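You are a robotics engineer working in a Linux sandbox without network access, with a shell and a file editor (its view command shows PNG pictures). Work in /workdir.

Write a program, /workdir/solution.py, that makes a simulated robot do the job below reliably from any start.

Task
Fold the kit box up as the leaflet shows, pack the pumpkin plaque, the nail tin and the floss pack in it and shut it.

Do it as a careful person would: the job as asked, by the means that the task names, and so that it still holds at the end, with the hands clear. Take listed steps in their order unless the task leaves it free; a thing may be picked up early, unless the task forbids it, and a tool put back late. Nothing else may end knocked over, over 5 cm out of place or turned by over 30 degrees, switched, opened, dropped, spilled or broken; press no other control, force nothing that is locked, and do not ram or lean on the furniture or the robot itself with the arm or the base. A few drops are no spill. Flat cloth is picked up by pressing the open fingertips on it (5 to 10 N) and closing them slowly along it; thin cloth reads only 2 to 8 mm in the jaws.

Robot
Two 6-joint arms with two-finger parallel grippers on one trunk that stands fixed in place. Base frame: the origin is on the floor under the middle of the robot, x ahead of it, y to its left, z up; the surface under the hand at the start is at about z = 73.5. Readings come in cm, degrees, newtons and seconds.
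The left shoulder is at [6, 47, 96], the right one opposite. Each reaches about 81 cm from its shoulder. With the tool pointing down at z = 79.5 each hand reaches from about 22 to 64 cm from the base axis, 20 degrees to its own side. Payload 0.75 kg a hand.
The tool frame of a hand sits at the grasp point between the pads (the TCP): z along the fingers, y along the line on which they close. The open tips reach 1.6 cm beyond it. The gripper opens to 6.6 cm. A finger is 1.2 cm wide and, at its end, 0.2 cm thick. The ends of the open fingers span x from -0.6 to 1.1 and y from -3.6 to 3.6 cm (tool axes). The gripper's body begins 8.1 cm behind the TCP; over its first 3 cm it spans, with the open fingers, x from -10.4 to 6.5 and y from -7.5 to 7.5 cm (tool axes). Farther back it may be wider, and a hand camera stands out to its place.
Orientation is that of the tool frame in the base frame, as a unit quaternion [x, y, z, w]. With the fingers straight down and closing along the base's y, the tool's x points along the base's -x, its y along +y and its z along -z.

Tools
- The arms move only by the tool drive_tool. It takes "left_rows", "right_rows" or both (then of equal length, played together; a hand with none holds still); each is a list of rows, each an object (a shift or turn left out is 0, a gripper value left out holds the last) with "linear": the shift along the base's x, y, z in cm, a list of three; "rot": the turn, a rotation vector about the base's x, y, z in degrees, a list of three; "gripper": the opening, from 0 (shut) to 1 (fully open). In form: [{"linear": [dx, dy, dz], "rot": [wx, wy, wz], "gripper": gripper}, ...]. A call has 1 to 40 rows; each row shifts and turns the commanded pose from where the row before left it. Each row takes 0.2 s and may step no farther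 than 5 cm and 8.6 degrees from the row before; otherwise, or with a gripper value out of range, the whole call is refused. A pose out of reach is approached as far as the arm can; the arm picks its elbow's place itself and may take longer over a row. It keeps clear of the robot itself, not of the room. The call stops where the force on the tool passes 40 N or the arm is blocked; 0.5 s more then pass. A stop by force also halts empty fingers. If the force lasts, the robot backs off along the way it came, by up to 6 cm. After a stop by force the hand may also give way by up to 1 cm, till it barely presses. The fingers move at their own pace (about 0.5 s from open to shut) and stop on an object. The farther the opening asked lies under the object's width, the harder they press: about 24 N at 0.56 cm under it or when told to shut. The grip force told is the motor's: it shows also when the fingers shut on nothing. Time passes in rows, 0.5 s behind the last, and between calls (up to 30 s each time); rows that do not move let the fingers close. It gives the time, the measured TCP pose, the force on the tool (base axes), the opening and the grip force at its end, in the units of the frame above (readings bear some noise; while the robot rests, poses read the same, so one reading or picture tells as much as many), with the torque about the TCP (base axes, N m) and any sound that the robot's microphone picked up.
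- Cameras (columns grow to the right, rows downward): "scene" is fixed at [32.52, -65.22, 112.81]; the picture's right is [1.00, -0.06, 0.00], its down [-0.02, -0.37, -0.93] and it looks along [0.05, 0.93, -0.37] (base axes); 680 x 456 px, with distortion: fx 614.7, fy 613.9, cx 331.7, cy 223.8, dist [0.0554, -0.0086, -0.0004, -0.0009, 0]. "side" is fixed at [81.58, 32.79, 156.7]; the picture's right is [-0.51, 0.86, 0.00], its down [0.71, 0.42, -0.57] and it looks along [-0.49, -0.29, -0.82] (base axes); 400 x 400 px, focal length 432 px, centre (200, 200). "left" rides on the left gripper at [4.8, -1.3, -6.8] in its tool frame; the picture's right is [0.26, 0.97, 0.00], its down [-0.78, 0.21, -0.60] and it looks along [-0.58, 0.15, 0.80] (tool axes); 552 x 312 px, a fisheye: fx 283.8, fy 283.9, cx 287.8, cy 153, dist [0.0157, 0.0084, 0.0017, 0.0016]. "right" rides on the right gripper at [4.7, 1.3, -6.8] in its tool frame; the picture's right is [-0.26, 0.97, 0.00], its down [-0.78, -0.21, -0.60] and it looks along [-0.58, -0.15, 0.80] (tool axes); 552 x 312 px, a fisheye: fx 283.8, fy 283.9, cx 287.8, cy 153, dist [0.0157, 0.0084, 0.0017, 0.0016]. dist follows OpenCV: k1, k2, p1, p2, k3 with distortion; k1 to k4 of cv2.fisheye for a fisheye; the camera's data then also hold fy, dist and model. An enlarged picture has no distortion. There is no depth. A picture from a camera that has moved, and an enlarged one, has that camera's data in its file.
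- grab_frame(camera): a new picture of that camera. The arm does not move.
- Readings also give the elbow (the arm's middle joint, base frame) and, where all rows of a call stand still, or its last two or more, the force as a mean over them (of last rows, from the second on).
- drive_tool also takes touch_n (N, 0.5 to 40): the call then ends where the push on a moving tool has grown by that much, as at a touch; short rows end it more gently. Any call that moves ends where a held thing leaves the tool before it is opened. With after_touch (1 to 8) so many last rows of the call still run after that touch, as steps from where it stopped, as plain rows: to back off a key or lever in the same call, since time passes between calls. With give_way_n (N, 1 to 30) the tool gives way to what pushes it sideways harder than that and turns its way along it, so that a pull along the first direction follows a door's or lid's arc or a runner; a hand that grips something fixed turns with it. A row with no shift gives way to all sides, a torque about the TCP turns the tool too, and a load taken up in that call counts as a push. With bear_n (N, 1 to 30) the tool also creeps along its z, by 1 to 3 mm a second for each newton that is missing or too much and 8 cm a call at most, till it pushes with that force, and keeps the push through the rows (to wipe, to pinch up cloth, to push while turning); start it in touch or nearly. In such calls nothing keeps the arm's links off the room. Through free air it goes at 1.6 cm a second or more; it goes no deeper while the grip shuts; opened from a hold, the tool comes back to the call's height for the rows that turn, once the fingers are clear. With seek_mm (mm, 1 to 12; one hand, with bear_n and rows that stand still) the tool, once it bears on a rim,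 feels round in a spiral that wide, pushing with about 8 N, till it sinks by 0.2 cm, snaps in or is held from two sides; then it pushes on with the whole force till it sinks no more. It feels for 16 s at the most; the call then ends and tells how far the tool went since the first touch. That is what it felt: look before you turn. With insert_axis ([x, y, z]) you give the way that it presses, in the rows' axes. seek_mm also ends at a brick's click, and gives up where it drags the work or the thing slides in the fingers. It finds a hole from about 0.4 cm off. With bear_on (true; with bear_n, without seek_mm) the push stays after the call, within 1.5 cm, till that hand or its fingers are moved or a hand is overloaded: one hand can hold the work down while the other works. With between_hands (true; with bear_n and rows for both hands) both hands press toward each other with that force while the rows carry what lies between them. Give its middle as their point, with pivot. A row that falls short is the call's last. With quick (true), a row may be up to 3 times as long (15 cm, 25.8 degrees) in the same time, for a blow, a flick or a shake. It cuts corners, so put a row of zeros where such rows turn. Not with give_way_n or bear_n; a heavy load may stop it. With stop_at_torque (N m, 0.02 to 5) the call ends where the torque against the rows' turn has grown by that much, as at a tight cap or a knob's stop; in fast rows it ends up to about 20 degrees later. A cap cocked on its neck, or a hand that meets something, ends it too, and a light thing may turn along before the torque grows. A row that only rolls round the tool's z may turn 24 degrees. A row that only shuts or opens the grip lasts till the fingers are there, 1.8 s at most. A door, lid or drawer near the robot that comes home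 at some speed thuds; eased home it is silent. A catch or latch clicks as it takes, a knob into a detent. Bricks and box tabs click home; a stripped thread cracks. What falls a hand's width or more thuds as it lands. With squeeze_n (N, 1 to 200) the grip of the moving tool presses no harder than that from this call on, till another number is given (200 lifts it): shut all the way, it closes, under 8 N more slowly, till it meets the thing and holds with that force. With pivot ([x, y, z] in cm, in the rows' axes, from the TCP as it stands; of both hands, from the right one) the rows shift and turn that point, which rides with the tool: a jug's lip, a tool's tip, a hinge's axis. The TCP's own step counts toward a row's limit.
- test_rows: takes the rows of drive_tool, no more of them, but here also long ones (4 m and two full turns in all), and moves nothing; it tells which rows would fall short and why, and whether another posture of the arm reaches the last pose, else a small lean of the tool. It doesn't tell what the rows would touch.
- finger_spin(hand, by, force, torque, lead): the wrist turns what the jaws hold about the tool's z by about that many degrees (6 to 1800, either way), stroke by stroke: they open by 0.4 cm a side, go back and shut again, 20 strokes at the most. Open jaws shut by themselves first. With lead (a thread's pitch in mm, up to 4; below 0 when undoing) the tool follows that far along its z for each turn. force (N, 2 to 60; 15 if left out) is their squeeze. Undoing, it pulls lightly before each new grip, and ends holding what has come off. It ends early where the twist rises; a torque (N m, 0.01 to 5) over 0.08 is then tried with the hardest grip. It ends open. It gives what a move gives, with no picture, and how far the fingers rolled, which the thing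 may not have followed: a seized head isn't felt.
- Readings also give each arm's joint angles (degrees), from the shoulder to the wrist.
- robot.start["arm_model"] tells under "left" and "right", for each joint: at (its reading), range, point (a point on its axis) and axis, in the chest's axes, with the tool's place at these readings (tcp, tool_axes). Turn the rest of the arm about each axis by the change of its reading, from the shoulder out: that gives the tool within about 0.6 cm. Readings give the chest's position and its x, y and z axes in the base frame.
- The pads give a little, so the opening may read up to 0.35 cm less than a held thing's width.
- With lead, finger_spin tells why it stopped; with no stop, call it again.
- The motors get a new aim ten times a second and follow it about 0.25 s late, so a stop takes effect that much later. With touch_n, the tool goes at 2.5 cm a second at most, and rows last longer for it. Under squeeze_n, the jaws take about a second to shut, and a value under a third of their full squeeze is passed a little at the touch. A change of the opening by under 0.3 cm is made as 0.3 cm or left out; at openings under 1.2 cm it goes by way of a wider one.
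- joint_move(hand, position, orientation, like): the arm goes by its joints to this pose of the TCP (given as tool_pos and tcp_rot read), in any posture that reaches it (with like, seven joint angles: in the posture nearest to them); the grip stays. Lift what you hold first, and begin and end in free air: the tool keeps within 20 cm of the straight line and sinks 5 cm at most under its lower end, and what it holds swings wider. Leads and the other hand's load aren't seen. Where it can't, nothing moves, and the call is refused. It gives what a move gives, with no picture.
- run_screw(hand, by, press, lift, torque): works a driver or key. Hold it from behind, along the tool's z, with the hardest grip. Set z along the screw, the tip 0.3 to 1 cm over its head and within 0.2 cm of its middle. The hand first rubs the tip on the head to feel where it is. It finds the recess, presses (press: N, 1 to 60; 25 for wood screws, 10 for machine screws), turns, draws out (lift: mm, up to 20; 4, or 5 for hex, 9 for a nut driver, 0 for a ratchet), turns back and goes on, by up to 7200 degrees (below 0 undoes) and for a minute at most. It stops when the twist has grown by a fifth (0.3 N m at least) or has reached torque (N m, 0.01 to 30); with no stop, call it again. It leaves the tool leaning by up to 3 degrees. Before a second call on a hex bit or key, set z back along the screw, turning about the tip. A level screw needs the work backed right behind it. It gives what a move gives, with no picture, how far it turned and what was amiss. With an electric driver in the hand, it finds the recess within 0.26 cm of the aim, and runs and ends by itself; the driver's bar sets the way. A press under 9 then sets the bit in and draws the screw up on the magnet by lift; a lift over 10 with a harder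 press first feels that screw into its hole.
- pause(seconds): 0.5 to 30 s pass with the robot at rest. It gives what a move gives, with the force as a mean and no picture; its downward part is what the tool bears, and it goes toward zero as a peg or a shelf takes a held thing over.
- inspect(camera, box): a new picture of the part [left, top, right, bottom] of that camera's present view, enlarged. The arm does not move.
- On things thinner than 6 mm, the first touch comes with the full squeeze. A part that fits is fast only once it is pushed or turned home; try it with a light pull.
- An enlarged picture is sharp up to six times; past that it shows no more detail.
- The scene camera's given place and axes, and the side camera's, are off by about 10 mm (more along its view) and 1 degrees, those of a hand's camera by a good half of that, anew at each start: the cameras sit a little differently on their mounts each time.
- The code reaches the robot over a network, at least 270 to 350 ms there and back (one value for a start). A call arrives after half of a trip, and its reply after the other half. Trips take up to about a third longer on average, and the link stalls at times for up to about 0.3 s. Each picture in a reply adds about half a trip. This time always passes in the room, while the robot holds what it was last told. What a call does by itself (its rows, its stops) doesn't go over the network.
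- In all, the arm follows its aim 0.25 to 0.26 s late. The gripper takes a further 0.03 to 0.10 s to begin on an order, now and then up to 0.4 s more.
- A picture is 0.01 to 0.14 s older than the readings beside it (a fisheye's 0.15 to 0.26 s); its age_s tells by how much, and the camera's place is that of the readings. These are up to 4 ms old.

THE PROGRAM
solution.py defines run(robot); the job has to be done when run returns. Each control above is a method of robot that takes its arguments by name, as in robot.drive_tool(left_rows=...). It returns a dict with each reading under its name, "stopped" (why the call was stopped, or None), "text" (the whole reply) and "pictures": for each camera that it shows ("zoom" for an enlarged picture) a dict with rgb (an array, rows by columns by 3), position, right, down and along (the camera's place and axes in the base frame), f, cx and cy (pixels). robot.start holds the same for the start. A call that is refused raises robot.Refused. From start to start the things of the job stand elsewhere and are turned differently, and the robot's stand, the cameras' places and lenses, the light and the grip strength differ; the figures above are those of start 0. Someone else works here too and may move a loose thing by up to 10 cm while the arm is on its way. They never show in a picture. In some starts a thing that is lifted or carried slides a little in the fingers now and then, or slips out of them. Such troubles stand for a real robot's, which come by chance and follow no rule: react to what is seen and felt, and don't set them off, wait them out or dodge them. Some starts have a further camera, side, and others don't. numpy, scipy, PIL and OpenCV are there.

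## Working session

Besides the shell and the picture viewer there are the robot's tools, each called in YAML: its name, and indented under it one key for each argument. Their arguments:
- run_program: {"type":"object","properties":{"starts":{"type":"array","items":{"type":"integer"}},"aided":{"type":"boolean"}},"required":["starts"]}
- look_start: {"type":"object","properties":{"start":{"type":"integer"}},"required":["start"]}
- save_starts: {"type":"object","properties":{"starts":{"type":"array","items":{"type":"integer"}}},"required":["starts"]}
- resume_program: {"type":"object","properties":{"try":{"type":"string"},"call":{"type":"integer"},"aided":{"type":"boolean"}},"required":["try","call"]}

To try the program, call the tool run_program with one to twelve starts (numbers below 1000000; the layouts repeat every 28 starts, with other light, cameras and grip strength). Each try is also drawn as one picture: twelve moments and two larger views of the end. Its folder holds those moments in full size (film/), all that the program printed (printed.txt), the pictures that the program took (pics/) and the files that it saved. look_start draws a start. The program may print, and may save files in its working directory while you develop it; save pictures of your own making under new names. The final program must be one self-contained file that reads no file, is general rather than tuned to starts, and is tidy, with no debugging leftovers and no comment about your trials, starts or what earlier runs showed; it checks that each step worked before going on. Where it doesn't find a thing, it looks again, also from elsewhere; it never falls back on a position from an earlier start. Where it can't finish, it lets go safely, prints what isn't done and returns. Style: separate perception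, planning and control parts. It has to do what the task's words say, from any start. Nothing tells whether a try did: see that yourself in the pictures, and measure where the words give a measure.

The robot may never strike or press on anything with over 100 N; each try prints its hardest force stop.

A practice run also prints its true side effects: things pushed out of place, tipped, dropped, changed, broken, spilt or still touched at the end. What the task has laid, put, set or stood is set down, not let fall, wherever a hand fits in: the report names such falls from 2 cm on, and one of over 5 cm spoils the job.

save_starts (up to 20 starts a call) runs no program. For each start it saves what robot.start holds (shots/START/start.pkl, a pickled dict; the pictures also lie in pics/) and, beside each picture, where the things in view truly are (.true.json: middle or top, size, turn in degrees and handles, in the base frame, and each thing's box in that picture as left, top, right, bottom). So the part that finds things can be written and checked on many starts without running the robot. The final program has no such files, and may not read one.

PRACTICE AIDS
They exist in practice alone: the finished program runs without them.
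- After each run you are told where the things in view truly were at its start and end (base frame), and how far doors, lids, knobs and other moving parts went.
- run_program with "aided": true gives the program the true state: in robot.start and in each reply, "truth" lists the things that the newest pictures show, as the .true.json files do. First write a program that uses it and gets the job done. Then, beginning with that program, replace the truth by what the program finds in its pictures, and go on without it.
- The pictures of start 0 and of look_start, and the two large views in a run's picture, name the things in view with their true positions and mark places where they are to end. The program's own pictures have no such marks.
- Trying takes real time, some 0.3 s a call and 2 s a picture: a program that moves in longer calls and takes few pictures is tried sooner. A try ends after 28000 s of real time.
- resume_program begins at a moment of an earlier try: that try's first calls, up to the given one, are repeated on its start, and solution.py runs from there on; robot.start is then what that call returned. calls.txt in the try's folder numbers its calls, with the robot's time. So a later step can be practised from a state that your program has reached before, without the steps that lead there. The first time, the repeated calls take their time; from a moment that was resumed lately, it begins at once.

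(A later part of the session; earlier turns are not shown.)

run_program:
  starts: [56,59,64,67,68,70,72,73,75,76,77,78]

```text
start 56: the program ran to its end; ended at 2631 s after 981 calls; force stops 1, the hardest at 40 N; side effects: none; picture: runs/094_start56/film.png
truly, at the start (base frame, cm): kit box middle [43.6, 11.3, 73.6], turned -8.0 degrees; pumpkin plaque middle [51.8, -13.0, 74.3], turned 15.0 degrees; kit box inside top [43.7, 11.5, 73.8], turned -8.0 degrees; nail tin middle [25.9, -10.8, 74.3], turned -17.0 degrees; floss pack middle [38.0, -11.8, 74.3], turned -117.0 degrees; kit box left side middle [33.4, 12.7, 73.6], turned to -0.0 degrees (shut 90.0, open 0.0); kit box left back ear middle [34.8, 22.8, 73.6], turned to 0.0 degrees (shut 90.0, open 0.0); kit box left front ear middle [32.1, 2.5, 73.6], turned to -0.0 degrees (shut 90.0, open 0.0); kit box back wall middle [45.0, 21.5, 73.6], turned to -0.0 degrees (shut 90.0, open 0.0); string pin middle [26.8, -18.6, 75.9], turned -90.0 degrees; string pin middle [30.8, -18.6, 75.9], turned -90.0 degrees; kit box front wall middle [42.3, 1.1, 73.6], turned to -0.0 degrees (shut 90.0, open 0.0); string pin middle [34.8, -18.6, 75.9], turned -90.0 degrees; kit box wall top middle [41.9, -1.9, 73.6], turned to -0.0 degrees (shut 90.0, open 0.0); string pin middle [26.8, -23.4, 75.9], turned -90.0 degrees; kit box left lid wing middle [37.2, 32.8, 73.6], turned to 0.0 degrees (shut 90.0, open 0.0)
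truly, at the end (base frame, cm): kit box middle [32.5, 15.8, 73.6], turned 5.0 degrees; pumpkin plaque middle [32.1, 19.4, 74.6], turned 96.0 degrees; kit box inside top [32.5, 16.0, 73.8], turned 5.0 degrees; nail tin middle [30.1, 12.8, 74.6], turned -84.0 degrees; floss pack middle [35.0, 13.5, 74.6], turned 94.0 degrees; string-art panel middle [36.8, -39.0, 74.9], turned -90.0 degrees; stem cutout middle [30.5, -56.4, 74.1], turned -20.0 degrees; kit box back wall middle [31.8, 23.6, 76.3], turned to 87.7 degrees (shut 90.0, open 0.0); kit box left back ear middle [27.2, 22.8, 76.3], turned to 89.8 degrees (shut 90.0, open 0.0); string pin middle [26.8, -23.4, 75.9], turned -90.0 degrees; string pin middle [30.8, -23.4, 75.9], turned -90.0 degrees; kit box right back ear middle [36.6, 23.5, 76.3], turned to 90.0 degrees (shut 90.0, open 0.0); string pin middle [34.8, -23.4, 75.9], turned -90.0 degrees; kit box lid middle [32.4, 16.5, 78.8], turned to 93.5 degrees (shut 90.0, open 0.0); string pin middle [38.8, -23.4, 75.9], turned -90.0 degrees; leaf cutout middle [40.8, -57.0, 74.1], turned 70.0 degrees
truly, parts that move: kit box left side turns from 90 (shut) to 0 (open) degrees: -0 at the start, -0 to 145.8 on the way, 89.5 at the end; kit box left back ear turns from 90 (shut) to 0 (open) degrees: 0 at the start, -19.6 to 172 on the way, 89.8 at the end; kit box left front ear turns from 90 (shut) to 0 (open) degrees: -0 at the start, -19.4 to 169.8 on the way, 89.6 at the end; kit box back wall turns from 90 (shut) to 0 (open) degrees: -0 at the start, -2.5 to 90.6 on the way, 87.7 at the end; kit box front wall turns from 90 (shut) to 0 (open) degrees: -0 at the start, -0.2 to 90.6 on the way, 89.5 at the end; kit box wall top turns from 90 (shut) to 0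 (open) degrees: -0 at the start, -0.1 to 90.7 on the way, 89.8 at the end; kit box left lid wing turns from 90 (shut) to 0 (open) degrees: 0 at the start, 0 to 171.6 on the way, 96.5 at the end; kit box lid turns from 90 (shut) to 0 (open) degrees: 0 at the start, -0.5 to 93.5 on the way, 93.5 at the end

start 59: the program ran to its end; ended at 2982 s after 1094 calls; force stops 2, the hardest at 44 N; side effects: none; picture: runs/094_start59/film.png
truly, at the start (base frame, cm): kit box middle [31.3, 12.6, 73.6], turned 9.0 degrees; pumpkin plaque middle [43.8, -8.7, 74.3], turned -58.0 degrees; kit box inside top [31.3, 12.8, 73.8], turned 9.0 degrees; nail tin middle [30.7, -12.1, 74.3], turned -27.0 degrees; floss pack middle [55.9, -3.7, 74.3], turned -104.0 degrees; string pin middle [34.8, -18.6, 75.9], turned -90.0 degrees; string pin middle [38.8, -18.6, 75.9], turned -90.0 degrees; string pin middle [34.8, -23.4, 75.9], turned -90.0 degrees; string pin middle [38.8, -23.4, 75.9], turned -90.0 degrees; string pin middle [30.8, -18.6, 75.9], turned -90.0 degrees; string pin middle [30.8, -23.4, 75.9], turned -90.0 degrees; string pin middle [42.8, -18.6, 75.9], turned -90.0 degrees; string pin middle [42.8, -23.4, 75.9], turned -90.0 degrees; string pin middle [26.8, -18.6, 75.9], turned -90.0 degrees; pin holder middle [34.8, -21.0, 74.5], turned -90.0 degrees; string pin middle [26.8, -23.4, 75.9], turned -90.0 degrees
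truly, at the end (base frame, cm): kit box middle [39.9, 33.6, 73.6], turned -12.0 degrees; pumpkin plaque middle [40.2, 36.6, 74.6], turned 84.0 degrees; kit box inside top [40.0, 33.8, 73.8], turned -12.0 degrees; nail tin middle [36.1, 30.6, 74.6], turned -106.0 degrees; floss pack middle [42.0, 30.5, 74.6], turned -101.0 degrees; kit box left side middle [32.4, 35.3, 76.3], turned to 89.1 degrees (shut 90.0, open 0.0); kit box left back ear middle [36.8, 41.7, 76.3], turned to 91.4 degrees (shut 90.0, open 0.0); string-art panel middle [36.8, -39.0, 74.9], turned -90.0 degrees; kit box wall top middle [38.4, 26.4, 79.0], turned to 88.1 degrees (shut 90.0, open 0.0); kit box left front ear middle [33.7, 27.5, 76.3], turned to 89.6 degrees (shut 90.0, open 0.0); kit box left lid wing middle [37.4, 55.1, 75.7], turned to 92.1 degrees (shut 90.0, open 0.0); string pin middle [26.8, -23.4, 75.9], turned -90.0 degrees; string pin middle [30.8, -23.4, 75.9], turned -90.0 degrees; stem cutout middle [30.5, -56.4, 74.1], turned -20.0 degrees; kit box right back ear middle [46.2, 39.8, 76.3], turned to 88.6 degrees (shut 90.0, open 0.0); kit box inner wall middle [38.4, 26.8, 76.4], turned to 91.1 degrees (shut 90.0, open 0.0)
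truly, parts that move: kit box right side turns from 90 (shut) to 0 (open) degrees: -0 at the start, -0 to 144.4 on the way, 89.1 at the end; kit box front wall turns from 90 (shut) to 0 (open) degrees: -0 at the start, -0.1 to 90.4 on the way, 89.5 at the end; kit box back wall turns from 90 (shut) to 0 (open) degrees: -0 at the start, -1.7 to 0.3 on the way, 0 at the end; kit box left side turns from 90 (shut) to 0 (open) degrees: -0 at the start, -0 to 145 on the way, 89.1 at the end; kit box wall top turns from 90 (shut) to 0 (open) degrees: -0 at the start, -0.1 to 88.3 on the way, 88.1 at the end; kit box right front ear turns from 90 (shut) to 0 (open) degrees: -0 at the start, -16.1 to 164.2 on the way, 89.6 at the end; kit box left front ear turns from 90 (shut) to 0 (open) degrees: -0 at the start, -17.8 to 167 on the way, 89.6 at the end; kit box left back ear turns from 90 (shut) to 0 (open) degrees: 0 at the start, -18 to 172 on the way, 91.4 at the end
Stopped: the floss pack does not get into the box. Not done: packing the floss pack, shutting the box.

start 64: the program ran to its end; ended at 2453 s after 891 calls; force stops 0; side effects: none; picture: runs/094_start64/film.png
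truly, at the start (base frame, cm): kit box middle [29.2, 9.3, 73.6], turned 44.0 degrees; pumpkin plaque middle [58.3, 11.1, 74.3], turned 109.0 degrees; kit box inside top [29.1, 9.4, 73.8], turned 44.0 degrees; nail tin middle [44.2, -13.7, 74.3], turned -138.0 degrees; floss pack middle [51.7, -7.8, 74.3], turned 74.0 degrees; kit box right side middle [36.6, 16.5, 73.6], turned to -0.0 degrees (shut 90.0, open 0.0); kit box right back ear middle [29.4, 23.8, 73.6], turned to 0.0 degrees (shut 90.0, open 0.0); kit box right front ear middle [43.7, 9.1, 73.6], turned to -0.0 degrees (shut 90.0, open 0.0); kit box right lid wing middle [21.5, 30.4, 73.6], turned to 0.0 degrees (shut 90.0, open 0.0); kit box back wall middle [22.0, 16.7, 73.6], turned to -0.0 degrees (shut 90.0, open 0.0); kit box left front ear middle [29.0, -5.3, 73.6], turned to -0.0 degrees (shut 90.0, open 0.0); leaflet middle [67.0, 35.1, 86.8], turned -64.0 degrees; kit box inner wall middle [40.5, -2.4, 73.6], turned to -0.0 degrees (shut 90.0, open 0.0); kit box wall top middle [38.5, -0.2, 73.6], turned to -0.0 degrees (shut 90.0, open 0.0); kit box front wall middle [36.4, 1.9, 73.6], turned to -0.0 degrees (shut 90.0, open 0.0); string pin middle [53.3, -15.4, 75.9], turned -45.0 degrees
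truly, at the end (base frame, cm): kit box middle [38.4, 12.6, 73.7], turned -3.0 degrees; pumpkin plaque middle [38.3, 15.5, 74.6], turned 84.0 degrees; kit box inside top [38.4, 12.8, 73.8], turned -3.0 degrees; nail tin middle [44.2, -13.7, 74.3], turned -138.0 degrees; floss pack middle [52.0, -8.4, 74.3], turned 71.0 degrees; kit box left lid wing middle [31.9, 33.4, 75.6], turned to 81.1 degrees (shut 90.0, open 0.0); kit box lid flap middle [39.7, 40.8, 75.6], turned to 63.4 degrees (shut 90.0, open 0.0); kit box lid middle [39.3, 32.7, 73.6], turned to -0.0 degrees (shut 90.0, open 0.0); kit box right lid wing middle [46.4, 32.7, 75.7], turned to 95.4 degrees (shut 90.0, open 0.0); kit box left back ear middle [34.0, 20.0, 76.3], turned to 93.6 degrees (shut 90.0, open 0.0); kit box back wall middle [38.9, 22.9, 73.7], turned to 0.0 degrees (shut 90.0, open 0.0); kit box right back ear middle [43.5, 19.4, 76.3], turned to 96.6 degrees (shut 90.0, open 0.0); kit box left side middle [30.7, 13.0, 76.3], turned to 89.3 degrees (shut 90.0, open 0.0)
truly, parts that move: kit box right side turns from 90 (shut) to 0 (open) degrees: -0 at the start, -0 to 141 on the way, 89.2 at the end; kit box right back ear turns from 90 (shut) to 0 (open) degrees: 0 at the start, -9.9 to 172 on the way, 96.6 at the end; kit box right front ear turns from 90 (shut) to 0 (open) degrees: -0 at the start, -9.7 to 163.7 on the way, 89.6 at the end; kit box right lid wing turns from 90 (shut) to 0 (open) degrees: 0 at the start, 0 to 170.9 on the way, 95.4 at the end; kit box back wall turns from 90 (shut) to 0 (open) degrees: -0 at the start, -1.5 to 0.4 on the way, 0 at the end; kit box left front ear turns from 90 (shut) to 0 (open) degrees: -0 at the start, -13.3 to 167.5 on the way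, 89.6 at the end; kit box inner wall turns from 90 (shut) to 0 (open) degrees: -0 at the start, -0.5 to 116.4 on the way, 89.2 at the end; kit box wall top turns from 90 (shut) to 0 (open) degrees: -0 at the start, -0 to 90.7 on the way, 90.1 at the end
Stopped: the pumpkin plaque does not get into the box. Not done: packing the pumpkin plaque, packing the nail tin, packing the floss pack, shutting the box.

start 67: the program ran to its end; ended at 2670 s after 976 calls; force stops 0; side effects: none; picture: runs/094_start67/film.png
truly, at the start (base frame, cm): kit box middle [26.6, 12.5, 73.6], turned -19.0 degrees; pumpkin plaque middle [49.6, -9.9, 74.3], turned -47.0 degrees; kit box inside top [26.6, 12.6, 73.8], turned -19.0 degrees; nail tin middle [28.3, -13.3, 74.3], turned -1.0 degrees; floss pack middle [38.7, -10.6, 74.3], turned 24.0 degrees; kit box right side middle [36.4, 9.2, 73.6], turned to -0.0 degrees (shut 90.0, open 0.0); kit box right back ear middle [39.6, 18.9, 73.6], turned to 0.0 degrees (shut 90.0, open 0.0); string pin middle [30.8, -18.6, 75.9], turned -90.0 degrees; kit box back wall middle [29.9, 22.3, 73.6], turned to -0.0 degrees (shut 90.0, open 0.0); string pin middle [34.8, -18.6, 75.9], turned -90.0 degrees; string pin middle [26.8, -18.6, 75.9], turned -90.0 degrees; string pin middle [38.8, -18.6, 75.9], turned -90.0 degrees; string pin middle [30.8, -23.4, 75.9], turned -90.0 degrees; string pin middle [34.8, -23.4, 75.9], turned -90.0 degrees; kit box right front ear middle [33.1, -0.5, 73.6], turned to -0.0 degrees (shut 90.0, open 0.0); string pin middle [26.8, -23.4, 75.9], turned -90.0 degrees
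truly, at the end (base frame, cm): kit box middle [40.4, 7.5, 73.6], turned -6.0 degrees; pumpkin plaque middle [40.8, 10.3, 74.6], turned 82.0 degrees; kit box inside top [40.4, 7.7, 73.8], turned -6.0 degrees; nail tin middle [37.0, 4.9, 74.6], turned -89.0 degrees; floss pack middle [42.8, 4.3, 75.4], turned -94.0 degrees; string-art panel middle [36.8, -39.0, 74.9], turned -90.0 degrees; stem cutout middle [30.5, -56.4, 74.1], turned -20.0 degrees; string pin middle [26.8, -23.4, 75.9], turned -90.0 degrees; string pin middle [30.8, -23.4, 75.9], turned -90.0 degrees; string pin middle [34.8, -23.4, 75.9], turned -90.0 degrees; string pin middle [38.8, -23.4, 75.9], turned -90.0 degrees; leaf cutout middle [40.8, -57.0, 74.1], turned 70.0 degrees; string pin middle [26.8, -18.6, 75.9], turned -90.0 degrees; string pin middle [30.8, -18.6, 75.9], turned -90.0 degrees; string pin middle [42.8, -23.4, 75.9], turned -90.0 degrees; string pin middle [34.8, -18.6, 75.9], turned -90.0 degrees
truly, parts that move: kit box right side turns from 90 (shut) to 0 (open) degrees: -0 at the start, -0 to 141.8 on the way, 89.3 at the end; kit box right back ear turns from 90 (shut) to 0 (open) degrees: 0 at the start, -10.2 to 172 on the way, 89.4 at the end; kit box back wall turns from 90 (shut) to 0 (open) degrees: -0 at the start, -1.8 to 90.5 on the way, 87.6 at the end; kit box right front ear turns from 90 (shut) to 0 (open) degrees: -0 at the start, -10 to 160.8 on the way, 89.6 at the end; kit box front wall turns from 90 (shut) to 0 (open) degrees: -0 at the start, -0.1 to 90.5 on the way, 89.5 at the end; kit box wall top turns from 90 (shut) to 0 (open) degrees: -0 at the start, -0 to 90.3 on the way, 90.1 at the end; kit box left side turns from 90 (shut) to 0 (open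) degrees: -0 at the start, -0 to 144.3 on the way, 89.3 at the end; kit box lid turns from 90 (shut) to 0 (open) degrees: 0 at the start, -0.7 to 92.1 on the way, 92 at the end

start 68: the program ran to its end; ended at 2730 s after 984 calls; force stops 1, the hardest at 40 N; side effects: none; picture: runs/094_start68/film.png
truly, at the start (base frame, cm): kit box middle [38.3, 6.6, 73.6], turned -11.0 degrees; pumpkin plaque middle [44.6, -20.3, 74.3], turned 149.0 degrees; kit box inside top [38.3, 6.8, 73.8], turned -11.0 degrees; nail tin middle [22.8, -22.2, 74.3], turned -21.0 degrees; floss pack middle [27.7, -15.5, 74.3], turned -7.0 degrees; string pin middle [34.8, -28.6, 75.9], turned -90.0 degrees; string pin middle [38.8, -28.6, 75.9], turned -90.0 degrees; kit box left side middle [28.2, 8.5, 73.6], turned to -0.0 degrees (shut 90.0, open 0.0); string pin middle [30.8, -28.6, 75.9], turned -90.0 degrees; string pin middle [42.8, -28.6, 75.9], turned -90.0 degrees; kit box back wall middle [40.2, 16.7, 73.6], turned to -0.0 degrees (shut 90.0, open 0.0); kit box left back ear middle [30.1, 18.6, 73.6], turned to 0.0 degrees (shut 90.0, open 0.0); string pin middle [26.8, -28.6, 75.9], turned -90.0 degrees; string pin middle [34.8, -33.4, 75.9], turned -90.0 degrees; string pin middle [38.8, -33.4, 75.9], turned -90.0 degrees; string pin middle [30.8, -33.4, 75.9], turned -90.0 degrees
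truly, at the end (base frame, cm): kit box middle [39.4, 11.3, 73.6], turned 3.0 degrees; pumpkin plaque middle [39.3, 14.8, 74.6], turned 91.0 degrees; kit box inside top [39.4, 11.4, 73.8], turned 3.0 degrees; nail tin middle [37.1, 8.1, 74.6], turned -86.0 degrees; floss pack middle [42.1, 8.9, 74.6], turned -87.0 degrees; string pin middle [30.8, -33.4, 75.9], turned -90.0 degrees; string pin middle [26.8, -33.4, 75.9], turned -90.0 degrees; string pin middle [34.8, -33.4, 75.9], turned -90.0 degrees; string pin middle [38.8, -33.4, 75.9], turned -90.0 degrees; string pin middle [30.8, -28.6, 75.9], turned -90.0 degrees; string pin middle [26.8, -28.6, 75.9], turned -90.0 degrees; string pin middle [34.8, -28.6, 75.9], turned -90.0 degrees; string-art panel middle [36.8, -49.0, 74.9], turned -90.0 degrees; string pin middle [42.8, -33.4, 75.9], turned -90.0 degrees; string pin middle [38.8, -28.6, 75.9], turned -90.0 degrees; pin holder middle [34.8, -31.0, 74.5], turned -90.0 degrees
truly, parts that move: kit box left side turns from 90 (shut) to 0 (open) degrees: -0 at the start, -0 to 143.3 on the way, 89.7 at the end; kit box back wall turns from 90 (shut) to 0 (open) degrees: -0 at the start, -1.6 to 90.5 on the way, 87.6 at the end; kit box left back ear turns from 90 (shut) to 0 (open) degrees: 0 at the start, -14.3 to 172 on the way, 89.5 at the end; kit box front wall turns from 90 (shut) to 0 (open) degrees: -0 at the start, -0.2 to 90.9 on the way, 89.5 at the end; kit box left front ear turns from 90 (shut) to 0 (open) degrees: -0 at the start, -14.1 to 168.4 on the way, 89.6 at the end; kit box left lid wing turns from 90 (shut) to 0 (open) degrees: 0 at the start, 0 to 172 on the way, 98.8 at the end; kit box lid turns from 90 (shut) to 0 (open) degrees: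 0 at the start, -0.9 to 92.3 on the way, 92.2 at the end; kit box right lid wing turns from 90 (shut) to 0 (open) degrees: 0 at the start, 0 to 172 on the way, 94.4 at the end

start 70: the program ran to its end; ended at 2950 s after 1068 calls; force stops 6, the hardest at 55 N; side effects: none; picture: runs/094_start70/film.png
truly, at the start (base frame, cm): kit box middle [28.4, 9.0, 73.6], turned -8.0 degrees; pumpkin plaque middle [46.6, -11.5, 74.3], turned -92.0 degrees; kit box inside top [28.5, 9.2, 73.8], turned -8.0 degrees; nail tin middle [21.2, -15.1, 74.3], turned -31.0 degrees; floss pack middle [37.4, -16.3, 74.3], turned -5.0 degrees; string pin middle [30.8, -23.6, 75.9], turned -90.0 degrees; string pin middle [34.8, -23.6, 75.9], turned -90.0 degrees; string pin middle [26.8, -23.6, 75.9], turned -90.0 degrees; string pin middle [38.8, -23.6, 75.9], turned -90.0 degrees; string pin middle [42.8, -23.6, 75.9], turned -90.0 degrees; string pin middle [30.8, -28.4, 75.9], turned -90.0 degrees; string pin middle [34.8, -28.4, 75.9], turned -90.0 degrees; kit box inner wall middle [26.2, -7.1, 73.6], turned to -0.0 degrees (shut 90.0, open 0.0); string pin middle [26.8, -28.4, 75.9], turned -90.0 degrees; string pin middle [38.8, -28.4, 75.9], turned -90.0 degrees; pin holder middle [34.8, -26.0, 74.5], turned -90.0 degrees
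truly, at the end (base frame, cm): kit box middle [42.9, 15.0, 73.6], turned -18.0 degrees; pumpkin plaque middle [43.7, 17.7, 74.6], turned 73.0 degrees; kit box inside top [42.9, 15.1, 73.8], turned -18.0 degrees; nail tin middle [38.6, 13.3, 74.6], turned -107.0 degrees; floss pack middle [44.4, 11.4, 74.6], turned -101.0 degrees; kit box left lid wing middle [38.9, 25.6, 85.1], turned to 93.1 degrees (shut 90.0, open 0.0); kit box lid flap middle [45.6, 23.4, 93.1], turned to 58.3 degrees (shut 90.0, open 0.0); string pin middle [30.8, -28.4, 75.9], turned -90.0 degrees; string-art panel middle [36.8, -44.0, 74.9], turned -90.0 degrees; string pin middle [34.8, -28.4, 75.9], turned -90.0 degrees; string pin middle [26.8, -28.4, 75.9], turned -90.0 degrees; string pin middle [38.8, -28.4, 75.9], turned -90.0 degrees; kit box lid middle [46.2, 25.4, 84.8], turned to 42.1 degrees (shut 90.0, open 0.0); string pin middle [42.8, -28.4, 75.9], turned -90.0 degrees; string pin middle [30.8, -23.6, 75.9], turned -90.0 degrees; string pin middle [34.8, -23.6, 75.9], turned -90.0 degrees
truly, parts that move: kit box inner wall turns from 90 (shut) to 0 (open) degrees: -0 at the start, -0.5 to 116.5 on the way, 85.3 at the end; kit box right side turns from 90 (shut) to 0 (open) degrees: -0 at the start, -0 to 146 on the way, 90.4 at the end; kit box back wall turns from 90 (shut) to 0 (open) degrees: -0 at the start, -1.6 to 90.6 on the way, 49.2 at the end; kit box right back ear turns from 90 (shut) to 0 (open) degrees: 0 at the start, -20.6 to 172 on the way, 96.5 at the end; kit box front wall turns from 90 (shut) to 0 (open) degrees: -0 at the start, -0.5 to 91.2 on the way, 89.5 at the end; kit box left side turns from 90 (shut) to 0 (open) degrees: -0 at the start,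 -0 to 145.9 on the way, 91 at the end; kit box lid turns from 90 (shut) to 0 (open) degrees: 0 at the start, -0.5 to 75.6 on the way, 42.1 at the end; kit box lid flap turns from 90 (shut) to 0 (open) degrees: 0 at the start, 0 to 102.8 on the way, 58.3 at the end
Stopped: the lid does not stay shut. Not done: shutting the box.

start 72: the program ran to its end; ended at 2649 s after 967 calls; force stops 0; side effects: none; picture: runs/094_start72/film.png
truly, at the start (base frame, cm): kit box middle [35.7, 11.0, 73.6], turned 5.0 degrees; pumpkin plaque middle [47.9, -13.1, 74.3], turned -20.0 degrees; kit box inside top [35.7, 11.2, 73.8], turned 5.0 degrees; nail tin middle [25.0, -16.9, 74.3], turned -88.0 degrees; floss pack middle [33.8, -16.2, 74.3], turned 161.0 degrees; string pin middle [34.8, -23.6, 75.9], turned -90.0 degrees; string pin middle [38.8, -23.6, 75.9], turned -90.0 degrees; string pin middle [30.8, -23.6, 75.9], turned -90.0 degrees; string pin middle [34.8, -28.4, 75.9], turned -90.0 degrees; string pin middle [38.8, -28.4, 75.9], turned -90.0 degrees; string pin middle [42.8, -23.6, 75.9], turned -90.0 degrees; string pin middle [30.8, -28.4, 75.9], turned -90.0 degrees; string pin middle [26.8, -23.6, 75.9], turned -90.0 degrees; kit box back wall middle [34.8, 21.3, 73.6], turned to -0.0 degrees (shut 90.0, open 0.0); kit box left side middle [25.4, 10.2, 73.6], turned to -0.0 degrees (shut 90.0, open 0.0); string pin middle [42.8, -28.4, 75.9], turned -90.0 degrees
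truly, at the end (base frame, cm): kit box middle [38.6, 15.9, 73.6], turned 0.0 degrees; pumpkin plaque middle [38.8, 19.4, 74.6], turned 90.0 degrees; kit box inside top [38.6, 16.1, 73.8], turned 0.0 degrees; nail tin middle [36.0, 13.2, 74.6], turned -90.0 degrees; floss pack middle [41.4, 13.1, 74.6], turned 90.0 degrees; string pin middle [26.8, -28.4, 75.9], turned -90.0 degrees; string pin middle [30.8, -28.4, 75.9], turned -90.0 degrees; string-art panel middle [36.8, -44.0, 74.9], turned -90.0 degrees; string pin middle [34.8, -28.4, 75.9], turned -90.0 degrees; string pin middle [38.8, -28.4, 75.9], turned -90.0 degrees; string pin middle [26.8, -23.6, 75.9], turned -90.0 degrees; string pin middle [30.8, -23.6, 75.9], turned -90.0 degrees; kit box left back ear middle [33.9, 23.3, 76.3], turned to 89.5 degrees (shut 90.0, open 0.0); string pin middle [34.8, -23.6, 75.9], turned -90.0 degrees; string pin middle [42.8, -28.4, 75.9], turned -90.0 degrees; pin holder middle [34.8, -26.0, 74.5], turned -90.0 degrees
truly, parts that move: kit box back wall turns from 90 (shut) to 0 (open) degrees: -0 at the start, -1.7 to 90.6 on the way, 87.7 at the end; kit box left side turns from 90 (shut) to 0 (open) degrees: -0 at the start, -0 to 143.7 on the way, 89.7 at the end; kit box left back ear turns from 90 (shut) to 0 (open) degrees: 0 at the start, -14.8 to 172 on the way, 89.5 at the end; kit box right side turns from 90 (shut) to 0 (open) degrees: -0 at the start, -0 to 144.9 on the way, 89.7 at the end; kit box front wall turns from 90 (shut) to 0 (open) degrees: -0 at the start, -0.9 to 90.7 on the way, 89.5 at the end; kit box left front ear turns from 90 (shut) to 0 (open) degrees: -0 at the start, -14.6 to 166.8 on the way, 89.6 at the end; kit box lid turns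 from 90 (shut) to 0 (open) degrees: 0 at the start, -1 to 93.7 on the way, 93.7 at the end; kit box lid flap turns from 90 (shut) to 0 (open) degrees: 0 at the start, 0 to 134.2 on the way, 86 at the end

start 73: the program ran to its end; ended at 2440 s after 875 calls; force stops 2, the hardest at 168 N; side effects: none; picture: runs/094_start73/film.png
truly, at the start (base frame, cm): kit box middle [33.7, 17.0, 73.6], turned -23.0 degrees; pumpkin plaque middle [46.5, -11.0, 74.3], turned 54.0 degrees; kit box inside top [33.8, 17.1, 73.8], turned -23.0 degrees; nail tin middle [23.3, -8.4, 74.3], turned 24.0 degrees; floss pack middle [49.6, 4.4, 74.3], turned -170.0 degrees; string pin middle [34.8, -18.6, 75.9], turned -90.0 degrees; string pin middle [30.8, -18.6, 75.9], turned -90.0 degrees; string pin middle [38.8, -18.6, 75.9], turned -90.0 degrees; string pin middle [26.8, -18.6, 75.9], turned -90.0 degrees; string pin middle [34.8, -23.4, 75.9], turned -90.0 degrees; string pin middle [30.8, -23.4, 75.9], turned -90.0 degrees; string pin middle [42.8, -18.6, 75.9], turned -90.0 degrees; string pin middle [38.8, -23.4, 75.9], turned -90.0 degrees; string pin middle [26.8, -23.4, 75.9], turned -90.0 degrees; pin holder middle [34.8, -21.0, 74.5], turned -90.0 degrees; string pin middle [42.8, -23.4, 75.9], turned -90.0 degrees
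truly, at the end (base frame, cm): kit box middle [34.5, 18.9, 73.6], turned 5.0 degrees; pumpkin plaque middle [34.1, 22.2, 74.6], turned 94.0 degrees; kit box inside top [34.4, 19.1, 73.8], turned 5.0 degrees; nail tin middle [32.0, 16.0, 74.6], turned 93.0 degrees; floss pack middle [37.3, 16.3, 74.6], turned 94.0 degrees; string-art panel middle [36.8, -39.0, 74.9], turned -90.0 degrees; kit box left back ear middle [29.1, 25.8, 76.3], turned to 89.5 degrees (shut 90.0, open 0.0); kit box back wall middle [33.8, 26.6, 76.3], turned to 87.8 degrees (shut 90.0, open 0.0); string pin middle [26.8, -23.4, 75.9], turned -90.0 degrees; string pin middle [30.8, -23.4, 75.9], turned -90.0 degrees; stem cutout middle [30.5, -56.4, 74.1], turned -20.0 degrees; string pin middle [34.8, -23.4, 75.9], turned -90.0 degrees; kit box right back ear middle [38.6, 26.6, 76.3], turned to 89.5 degrees (shut 90.0, open 0.0); kit box lid middle [34.4, 19.6, 78.7], turned to 94.1 degrees (shut 90.0, open 0.0); string pin middle [38.8, -23.4, 75.9], turned -90.0 degrees; kit box left lid wing middle [27.5, 18.8, 76.7], turned to 96.9 degrees (shut 90.0, open 0.0)
truly, parts that move: kit box back wall turns from 90 (shut) to 0 (open) degrees: -0 at the start, -2.3 to 90.6 on the way, 87.8 at the end; kit box right side turns from 90 (shut) to 0 (open) degrees: -0 at the start, -0 to 145.9 on the way, 89.7 at the end; kit box right back ear turns from 90 (shut) to 0 (open) degrees: 0 at the start, -19.4 to 172 on the way, 89.5 at the end; kit box left side turns from 90 (shut) to 0 (open) degrees: -0 at the start, -0 to 145.2 on the way, 89.7 at the end; kit box left back ear turns from 90 (shut) to 0 (open) degrees: 0 at the start, -18 to 172 on the way, 89.5 at the end; kit box front wall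 turns from 90 (shut) to 0 (open) degrees: -0 at the start, -0.1 to 90.8 on the way, 89.5 at the end; kit box right front ear turns from 90 (shut) to 0 (open) degrees: -0 at the start, -19.2 to 164.2 on the way, 89.6 at the end; kit box lid turns from 90 (shut) to 0 (open) degrees: 0 at the start, -0.5 to 94.1 on the way, 94.1 at the end

start 75: the program ran to its end; ended at 2524 s after 925 calls; force stops 0; side effects: none; picture: runs/094_start75/film.png
truly, at the start (base frame, cm): kit box middle [39.6, 6.6, 73.6], turned 36.0 degrees; pumpkin plaque middle [42.1, -19.5, 74.3], turned 133.0 degrees; kit box inside top [39.5, 6.7, 73.8], turned 36.0 degrees; nail tin middle [32.7, -18.6, 74.3], turned -26.0 degrees; floss pack middle [57.7, -16.7, 74.3], turned 20.0 degrees; string pin middle [42.8, -28.6, 75.9], turned -90.0 degrees; string pin middle [42.8, -33.4, 75.9], turned -90.0 degrees; string pin middle [38.8, -28.6, 75.9], turned -90.0 degrees; string pin middle [38.8, -33.4, 75.9], turned -90.0 degrees; string pin middle [34.8, -28.6, 75.9], turned -90.0 degrees; string pin middle [34.8, -33.4, 75.9], turned -90.0 degrees; pin holder middle [34.8, -31.0, 74.5], turned -90.0 degrees; string pin middle [30.8, -28.6, 75.9], turned -90.0 degrees; string pin middle [30.8, -33.4, 75.9], turned -90.0 degrees; string pin middle [26.8, -28.6, 75.9], turned -90.0 degrees; string pin middle [26.8, -33.4, 75.9], turned -90.0 degrees
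truly, at the end (base frame, cm): kit box middle [40.6, 7.0, 73.6], turned 2.0 degrees; pumpkin plaque middle [40.5, 10.2, 74.6], turned 88.0 degrees; kit box inside top [40.6, 7.2, 73.8], turned 2.0 degrees; nail tin middle [38.3, 4.3, 74.6], turned 91.0 degrees; floss pack middle [43.3, 4.5, 74.6], turned 93.0 degrees; string pin middle [26.8, -33.4, 75.9], turned -90.0 degrees; string pin middle [30.8, -33.4, 75.9], turned -90.0 degrees; string pin middle [34.8, -33.4, 75.9], turned -90.0 degrees; string pin middle [26.8, -28.6, 75.9], turned -90.0 degrees; string pin middle [30.8, -28.6, 75.9], turned -90.0 degrees; string pin middle [38.8, -33.4, 75.9], turned -90.0 degrees; string pin middle [34.8, -28.6, 75.9], turned -90.0 degrees; string-art panel middle [36.8, -49.0, 74.9], turned -90.0 degrees; pin holder middle [34.8, -31.0, 74.5], turned -90.0 degrees; string pin middle [38.8, -28.6, 75.9], turned -90.0 degrees; string pin middle [42.8, -33.4, 75.9], turned -90.0 degrees
truly, parts that move: kit box back wall turns from 90 (shut) to 0 (open) degrees: -0 at the start, -1.8 to 90.6 on the way, 87.7 at the end; kit box left back ear turns from 90 (shut) to 0 (open) degrees: 0 at the start, -9.4 to 172 on the way, 90.3 at the end; kit box lid turns from 90 (shut) to 0 (open) degrees: 0 at the start, -0.9 to 93.3 on the way, 93 at the end; kit box right lid wing turns from 90 (shut) to 0 (open) degrees: 0 at the start, 0 to 170.6 on the way, 95 at the end; kit box lid flap turns from 90 (shut) to 0 (open) degrees: 0 at the start, 0 to 134.8 on the way, 86.7 at the end; kit box right back ear turns from 90 (shut) to 0 (open) degrees: 0 at the start, -13.5 to 172 on the way, 90.3 at the end; kit box front wall turns from 90 (shut) to 0 (open) degrees: -0 at the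 start, -0.1 to 90.9 on the way, 89.5 at the end; kit box right side turns from 90 (shut) to 0 (open) degrees: -0 at the start, -0 to 143 on the way, 89.5 at the end

start 76: the program ran to its end; ended at 2633 s after 965 calls; force stops 0; side effects: none; picture: runs/094_start76/film.png
truly, at the start (base frame, cm): kit box middle [27.0, 14.1, 73.6], turned 19.0 degrees; pumpkin plaque middle [50.3, -4.3, 74.3], turned -6.0 degrees; kit box inside top [27.0, 14.3, 73.8], turned 19.0 degrees; nail tin middle [25.0, -11.6, 74.3], turned 24.0 degrees; floss pack middle [35.5, -11.0, 74.3], turned 74.0 degrees; kit box right side middle [36.8, 17.4, 73.6], turned to -0.0 degrees (shut 90.0, open 0.0); string pin middle [34.8, -18.6, 75.9], turned -90.0 degrees; string pin middle [30.8, -18.6, 75.9], turned -90.0 degrees; string pin middle [38.8, -18.6, 75.9], turned -90.0 degrees; string pin middle [26.8, -18.6, 75.9], turned -90.0 degrees; kit box right back ear middle [33.5, 27.1, 73.6], turned to 0.0 degrees (shut 90.0, open 0.0); string pin middle [42.8, -18.6, 75.9], turned -90.0 degrees; string pin middle [34.8, -23.4, 75.9], turned -90.0 degrees; kit box inner wall middle [32.2, -1.3, 73.6], turned to -0.0 degrees (shut 90.0, open 0.0); kit box right front ear middle [40.1, 7.7, 73.6], turned to -0.0 degrees (shut 90.0, open 0.0); string pin middle [30.8, -23.4, 75.9], turned -90.0 degrees
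truly, at the end (base frame, cm): kit box middle [33.7, 16.1, 73.6], turned 7.0 degrees; pumpkin plaque middle [33.2, 19.5, 74.6], turned 97.0 degrees; kit box inside top [33.7, 16.3, 73.8], turned 7.0 degrees; nail tin middle [31.1, 13.2, 74.6], turned 95.0 degrees; floss pack middle [36.7, 13.4, 74.6], turned 96.0 degrees; string-art panel middle [36.8, -39.0, 74.9], turned -90.0 degrees; string pin middle [30.8, -23.4, 75.9], turned -90.0 degrees; string pin middle [26.8, -23.4, 75.9], turned -90.0 degrees; string pin middle [34.8, -23.4, 75.9], turned -90.0 degrees; stem cutout middle [30.5, -56.4, 74.1], turned -20.0 degrees; kit box back wall middle [32.8, 23.8, 76.3], turned to 87.8 degrees (shut 90.0, open 0.0); string pin middle [38.8, -23.4, 75.9], turned -90.0 degrees; kit box right back ear middle [37.5, 23.9, 76.3], turned to 90.9 degrees (shut 90.0, open 0.0); string pin middle [42.8, -23.4, 75.9], turned -90.0 degrees; string pin middle [30.8, -18.6, 75.9], turned -90.0 degrees; string pin middle [26.8, -18.6, 75.9], turned -90.0 degrees
truly, parts that move: kit box right side turns from 90 (shut) to 0 (open) degrees: -0 at the start, -0 to 143.9 on the way, 89.5 at the end; kit box right back ear turns from 90 (shut) to 0 (open) degrees: 0 at the start, -14.9 to 172 on the way, 90.9 at the end; kit box inner wall turns from 90 (shut) to 0 (open) degrees: -0 at the start, -0.5 to 138.4 on the way, 92.9 at the end; kit box right front ear turns from 90 (shut) to 0 (open) degrees: -0 at the start, -14.8 to 159 on the way, 89.6 at the end; kit box back wall turns from 90 (shut) to 0 (open) degrees: -0 at the start, -2.2 to 90.6 on the way, 87.8 at the end; kit box front wall turns from 90 (shut) to 0 (open) degrees: -0 at the start, -1.2 to 90.6 on the way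, 89.5 at the end; kit box wall top turns from 90 (shut) to 0 (open) degrees: -0 at the start, -3.1 to 87.6 on the way, 86.3 at the end; kit box right lid wing turns from 90 (shut) to 0 (open) degrees: 0 at the start, 0 to 171.8 on the way, 94.2 at the end

start 77: the program ran to its end; ended at 2760 s after 1001 calls; force stops 1, the hardest at 40 N; side effects: none; picture: runs/094_start77/film.png
truly, at the start (base frame, cm): kit box middle [35.6, 8.0, 73.6], turned -15.0 degrees; pumpkin plaque middle [47.5, -21.7, 74.3], turned -90.0 degrees; kit box inside top [35.6, 8.2, 73.8], turned -15.0 degrees; nail tin middle [25.5, -20.1, 74.3], turned -145.0 degrees; floss pack middle [46.2, -13.5, 74.3], turned 152.0 degrees; kit box back wall middle [38.2, 18.0, 73.6], turned to -0.0 degrees (shut 90.0, open 0.0); kit box right side middle [45.5, 5.4, 73.6], turned to -0.0 degrees (shut 90.0, open 0.0); kit box right back ear middle [48.1, 15.3, 73.6], turned to 0.0 degrees (shut 90.0, open 0.0); string pin middle [38.8, -33.4, 75.9], turned -90.0 degrees; string pin middle [38.8, -28.6, 75.9], turned -90.0 degrees; string pin middle [34.8, -33.4, 75.9], turned -90.0 degrees; string pin middle [34.8, -28.6, 75.9], turned -90.0 degrees; string pin middle [42.8, -33.4, 75.9], turned -90.0 degrees; string pin middle [42.8, -28.6, 75.9], turned -90.0 degrees; kit box left side middle [25.6, 10.7, 73.6], turned to -0.0 degrees (shut 90.0, open 0.0); string pin middle [30.8, -33.4, 75.9], turned -90.0 degrees
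truly, at the end (base frame, cm): kit box middle [43.5, 11.2, 73.6], turned -3.0 degrees; pumpkin plaque middle [43.5, 14.6, 74.6], turned 84.0 degrees; kit box inside top [43.5, 11.4, 73.8], turned -3.0 degrees; nail tin middle [40.8, 8.6, 74.6], turned 88.0 degrees; floss pack middle [45.9, 8.6, 74.6], turned 87.0 degrees; string pin middle [26.8, -33.4, 75.9], turned -90.0 degrees; string pin middle [30.8, -33.4, 75.9], turned -90.0 degrees; string pin middle [34.8, -33.4, 75.9], turned -90.0 degrees; string pin middle [38.8, -33.4, 75.9], turned -90.0 degrees; string pin middle [26.8, -28.6, 75.9], turned -90.0 degrees; string pin middle [30.8, -28.6, 75.9], turned -90.0 degrees; string pin middle [34.8, -28.6, 75.9], turned -90.0 degrees; string-art panel middle [36.8, -49.0, 74.9], turned -90.0 degrees; pin holder middle [34.8, -31.0, 74.5], turned -90.0 degrees; string pin middle [42.8, -33.4, 75.9], turned -90.0 degrees; string pin middle [38.8, -28.6, 75.9], turned -90.0 degrees
truly, parts that move: kit box back wall turns from 90 (shut) to 0 (open) degrees: -0 at the start, -1.6 to 90.6 on the way, 87.7 at the end; kit box right side turns from 90 (shut) to 0 (open) degrees: -0 at the start, -0 to 146.5 on the way, 89.6 at the end; kit box right back ear turns from 90 (shut) to 0 (open) degrees: 0 at the start, -22.2 to 172 on the way, 89.5 at the end; kit box left side turns from 90 (shut) to 0 (open) degrees: -0 at the start, -0 to 145.2 on the way, 89.6 at the end; kit box left back ear turns from 90 (shut) to 0 (open) degrees: 0 at the start, -18.1 to 171.8 on the way, 89.5 at the end; kit box front wall turns from 90 (shut) to 0 (open) degrees: -0 at the start, -0.1 to 90.6 on the way, 89.5 at the end; kit box lid turns from 90 (shut) to 0 (open) degrees: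 0 at the start, -0.5 to 93.2 on the way, 93.2 at the end; kit box right front ear turns from 90 (shut) to 0 (open) degrees: -0 at the start, -22 to 165.8 on the way, 89.6 at the end

start 78: the program ran to its end; ended at 2663 s after 958 calls; force stops 0; side effects: none; picture: runs/094_start78/film.png
truly, at the start (base frame, cm): kit box middle [29.0, 18.1, 73.6], turned -24.0 degrees; pumpkin plaque middle [41.7, -10.9, 74.3], turned 148.0 degrees; kit box inside top [29.1, 18.3, 73.8], turned -24.0 degrees; nail tin middle [25.9, -7.3, 74.3], turned -38.0 degrees; floss pack middle [49.8, -1.9, 74.3], turned 126.0 degrees; string pin middle [26.8, -18.6, 75.9], turned -90.0 degrees; string pin middle [30.8, -18.6, 75.9], turned -90.0 degrees; string pin middle [34.8, -18.6, 75.9], turned -90.0 degrees; kit box inner wall middle [22.4, 3.3, 73.6], turned to -0.0 degrees (shut 90.0, open 0.0); kit box back wall middle [33.2, 27.5, 73.6], turned to -0.0 degrees (shut 90.0, open 0.0); kit box right front ear middle [34.3, 4.5, 73.6], turned to -0.0 degrees (shut 90.0, open 0.0); string pin middle [38.8, -18.6, 75.9], turned -90.0 degrees; kit box wall top middle [23.6, 6.0, 73.6], turned to -0.0 degrees (shut 90.0, open 0.0); kit box right back ear middle [42.6, 23.3, 73.6], turned to 0.0 degrees (shut 90.0, open 0.0); string pin middle [26.8, -23.4, 75.9], turned -90.0 degrees; string pin middle [30.8, -23.4, 75.9], turned -90.0 degrees
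truly, at the end (base frame, cm): kit box middle [39.6, 15.0, 73.6], turned 3.0 degrees; pumpkin plaque middle [39.5, 18.3, 74.6], turned 92.0 degrees; kit box inside top [39.6, 15.2, 73.8], turned 3.0 degrees; nail tin middle [37.3, 12.0, 74.6], turned -89.0 degrees; floss pack middle [42.4, 12.3, 74.6], turned 93.0 degrees; string-art panel middle [36.8, -39.0, 74.9], turned -90.0 degrees; string pin middle [26.8, -23.4, 75.9], turned -90.0 degrees; string pin middle [30.8, -23.4, 75.9], turned -90.0 degrees; stem cutout middle [30.5, -56.4, 74.1], turned -20.0 degrees; string pin middle [34.8, -23.4, 75.9], turned -90.0 degrees; string pin middle [38.8, -23.4, 75.9], turned -90.0 degrees; kit box left back ear middle [34.6, 22.2, 76.3], turned to 89.5 degrees (shut 90.0, open 0.0); leaf cutout middle [40.8, -57.0, 74.1], turned 70.0 degrees; string pin middle [42.8, -23.4, 75.9], turned -90.0 degrees; string pin middle [26.8, -18.6, 75.9], turned -90.0 degrees; string pin middle [30.8, -18.6, 75.9], turned -90.0 degrees
truly, parts that move: kit box inner wall turns from 90 (shut) to 0 (open) degrees: -0 at the start, -0.3 to 119.8 on the way, 88.2 at the end; kit box back wall turns from 90 (shut) to 0 (open) degrees: -0 at the start, -1.7 to 90.5 on the way, 87.6 at the end; kit box right front ear turns from 90 (shut) to 0 (open) degrees: -0 at the start, -15.7 to 157.9 on the way, 89.6 at the end; kit box wall top turns from 90 (shut) to 0 (open) degrees: -0 at the start, -0 to 92.3 on the way, 92 at the end; kit box right back ear turns from 90 (shut) to 0 (open) degrees: 0 at the start, -15.8 to 172 on the way, 89.5 at the end; kit box lid turns from 90 (shut) to 0 (open) degrees: 0 at the start, -0.6 to 91.8 on the way, 91.7 at the end; kit box right lid wing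 turns from 90 (shut) to 0 (open) degrees: 0 at the start, 0 to 171.9 on the way, 95.9 at the end; kit box left back ear turns from 90 (shut) to 0 (open) degrees: 0 at the start, -18.7 to 172 on the way, 89.5 at the end
```

```bash
cd /workdir; ls runs/094_start73 runs/094_start73/film; ls runs/094_start73/pics | wc -l; ls runs/094_start73/pics | tail -5; head -c 1500 runs/094_start73/calls.txt; echo; grep -n -i "stop" runs/094_start73/calls.txt | cut -c1-400; cat runs/094_start73/printed.txt
```

```text
runs/094_start73:
calls.txt
film
film.png
pics
printed.txt
solution.py

runs/094_start73/film:
00_0s.png
01_59s.png
02_131s.png
03_209s.png
04_350s.png
05_543s.png
06_881s.png
07_1088s.png
08_1351s.png
09_1663s.png
10_2053s.png
11_2440s.png
276
938_left.png
940_left.json
940_left.png
942_left.json
942_left.png
1 1.8 s joint_move
2 2.9 s joint_move
3 7.1 s drive_tool
4 10.6 s drive_tool
5 10.9 s grab_frame
6 14.4 s drive_tool
7 14.8 s grab_frame
8 18.3 s drive_tool
9 18.6 s grab_frame
10 22.1 s drive_tool
11 22.4 s grab_frame
12 27.6 s drive_tool
13 28.0 s grab_frame
14 31.6 s drive_tool
15 31.9 s grab_frame
16 37.5 s drive_tool
17 37.9 s grab_frame
18 41.9 s drive_tool
19 42.2 s grab_frame
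20 47.8 s drive_tool
21 48.1 s grab_frame
22 52.9 s drive_tool
23 53.2 s grab_frame
24 58.9 s drive_tool
25 59.2 s grab_frame
26 67.5 s drive_tool
27 72.8 s drive_tool
28 73.1 s grab_frame
29 76.6 s drive_tool
30 77.0 s grab_frame
31 82.5 s drive_tool
32 82.8 s grab_frame
33 86.3 s drive_tool
34 86.7 s grab_frame
35 92.8 s drive_tool
36 93.2 s grab_frame
37 96.8 s drive_tool
38 97.2 s grab_frame
39 100.8 s drive_tool
40 101.1 s grab_frame
41 104.7 s drive_tool
42 105.1 s grab_frame
43 108.7 s drive_tool
44 109.0 s grab_frame
45 115.0 s drive_tool
46 115.4 s grab_frame
47 131.5 s drive_tool
48 136.9 s drive_tool
49 139.0 s drive_tool
50 140.8 s drive_tool
51 142.0 s drive_tool
52 143.1 s drive_tool
53 145.1 s drive_tool
54 146.2 s drive_tool
55 147.2 s drive_tool
56 148.2 s drive_tool
57 149.4 s drive_tool
58 151.4 s drive_tool
59 153.1 s drive_tool
60 154.5 s drive_tool
61 156.7 s drive_tool
62 158.8 s drive_tool
63 162.7 s drive_tool
64 166.3 s drive_tool
65 172.2 s drive_tool
66 175.8 s drive_tool
67 176.2 s grab_frame
68 180.2 s drive_tool
69 182.3 s drive_tool
70 183.9 s drive_tool
71 185.2 s
```

```bash
cd /workdir && for s in 56 59 64 67 68 70 73 77; do echo $s $(grep joint_move runs/094_start$s/calls.txt | awk '{print $1"@"int($2)}'); done; cat tools/mont.py; cat runs/094_start73/pics/940_left.json
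```

```text
56 1@1 2@2 413@1074 776@2003
59 1@1 2@2 148@373 671@1792 1007@2703 1055@2854 1093@2975
64 1@1 2@2 821@2203 843@2279 856@2324 871@2376 884@2425 890@2445
67 1@1 2@2 821@2190
68 1@1 2@3 352@905 786@2112
70 1@1 2@2 722@1867 831@2175 931@2490 935@2499 957@2574 961@2582 983@2656 987@2665 1007@2739 1011@2752 1031@2826 1035@2839 1055@2911 1059@2923 1067@2946
73 1@1 2@2 387@1079 680@1857
77 1@1 2@3 218@559
import sys,cv2,numpy as np,glob
# usage: mont.py cols width files...
cols=int(sys.argv[1]); w=int(sys.argv[2]); fs=sys.argv[3:]
ims=[]
for f in fs:
    im=cv2.imread(f); h=int(w*0.66); s=min(w/im.shape[1],h/im.shape[0]); im=cv2.resize(im,None,fx=s,fy=s,interpolation=cv2.INTER_AREA if s<1 else cv2.INTER_CUBIC)
    o=np.zeros((h,w,3),np.uint8); o[:im.shape[0],:im.shape[1]]=im[:h,:w]
    cv2.putText(o,f.split('/')[-1][:-4],(3,14),0,0.5,(0,0,255),1); ims.append(o)
while len(ims)%cols: ims.append(ims[0]*0)
cv2.imwrite('/workdir/pics/m.png',np.vstack([np.hstack(ims[i:i+cols]) for i in range(0,len(ims),cols)]))
{"position": [31.66, 16.15, 104.49], "right": [-0.2485, 0.9605, 0.1255], "down": [0.9314, 0.2014, 0.3031], "along": [0.2658, 0.1922, -0.9447], "f": 283.8, "cx": 287.8, "cy": 153.0, "fy": 283.9, "dist": [0.0157, 0.0084, 0.0017, 0.0016], "model": "fisheye", "age_s": 0.199}
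```

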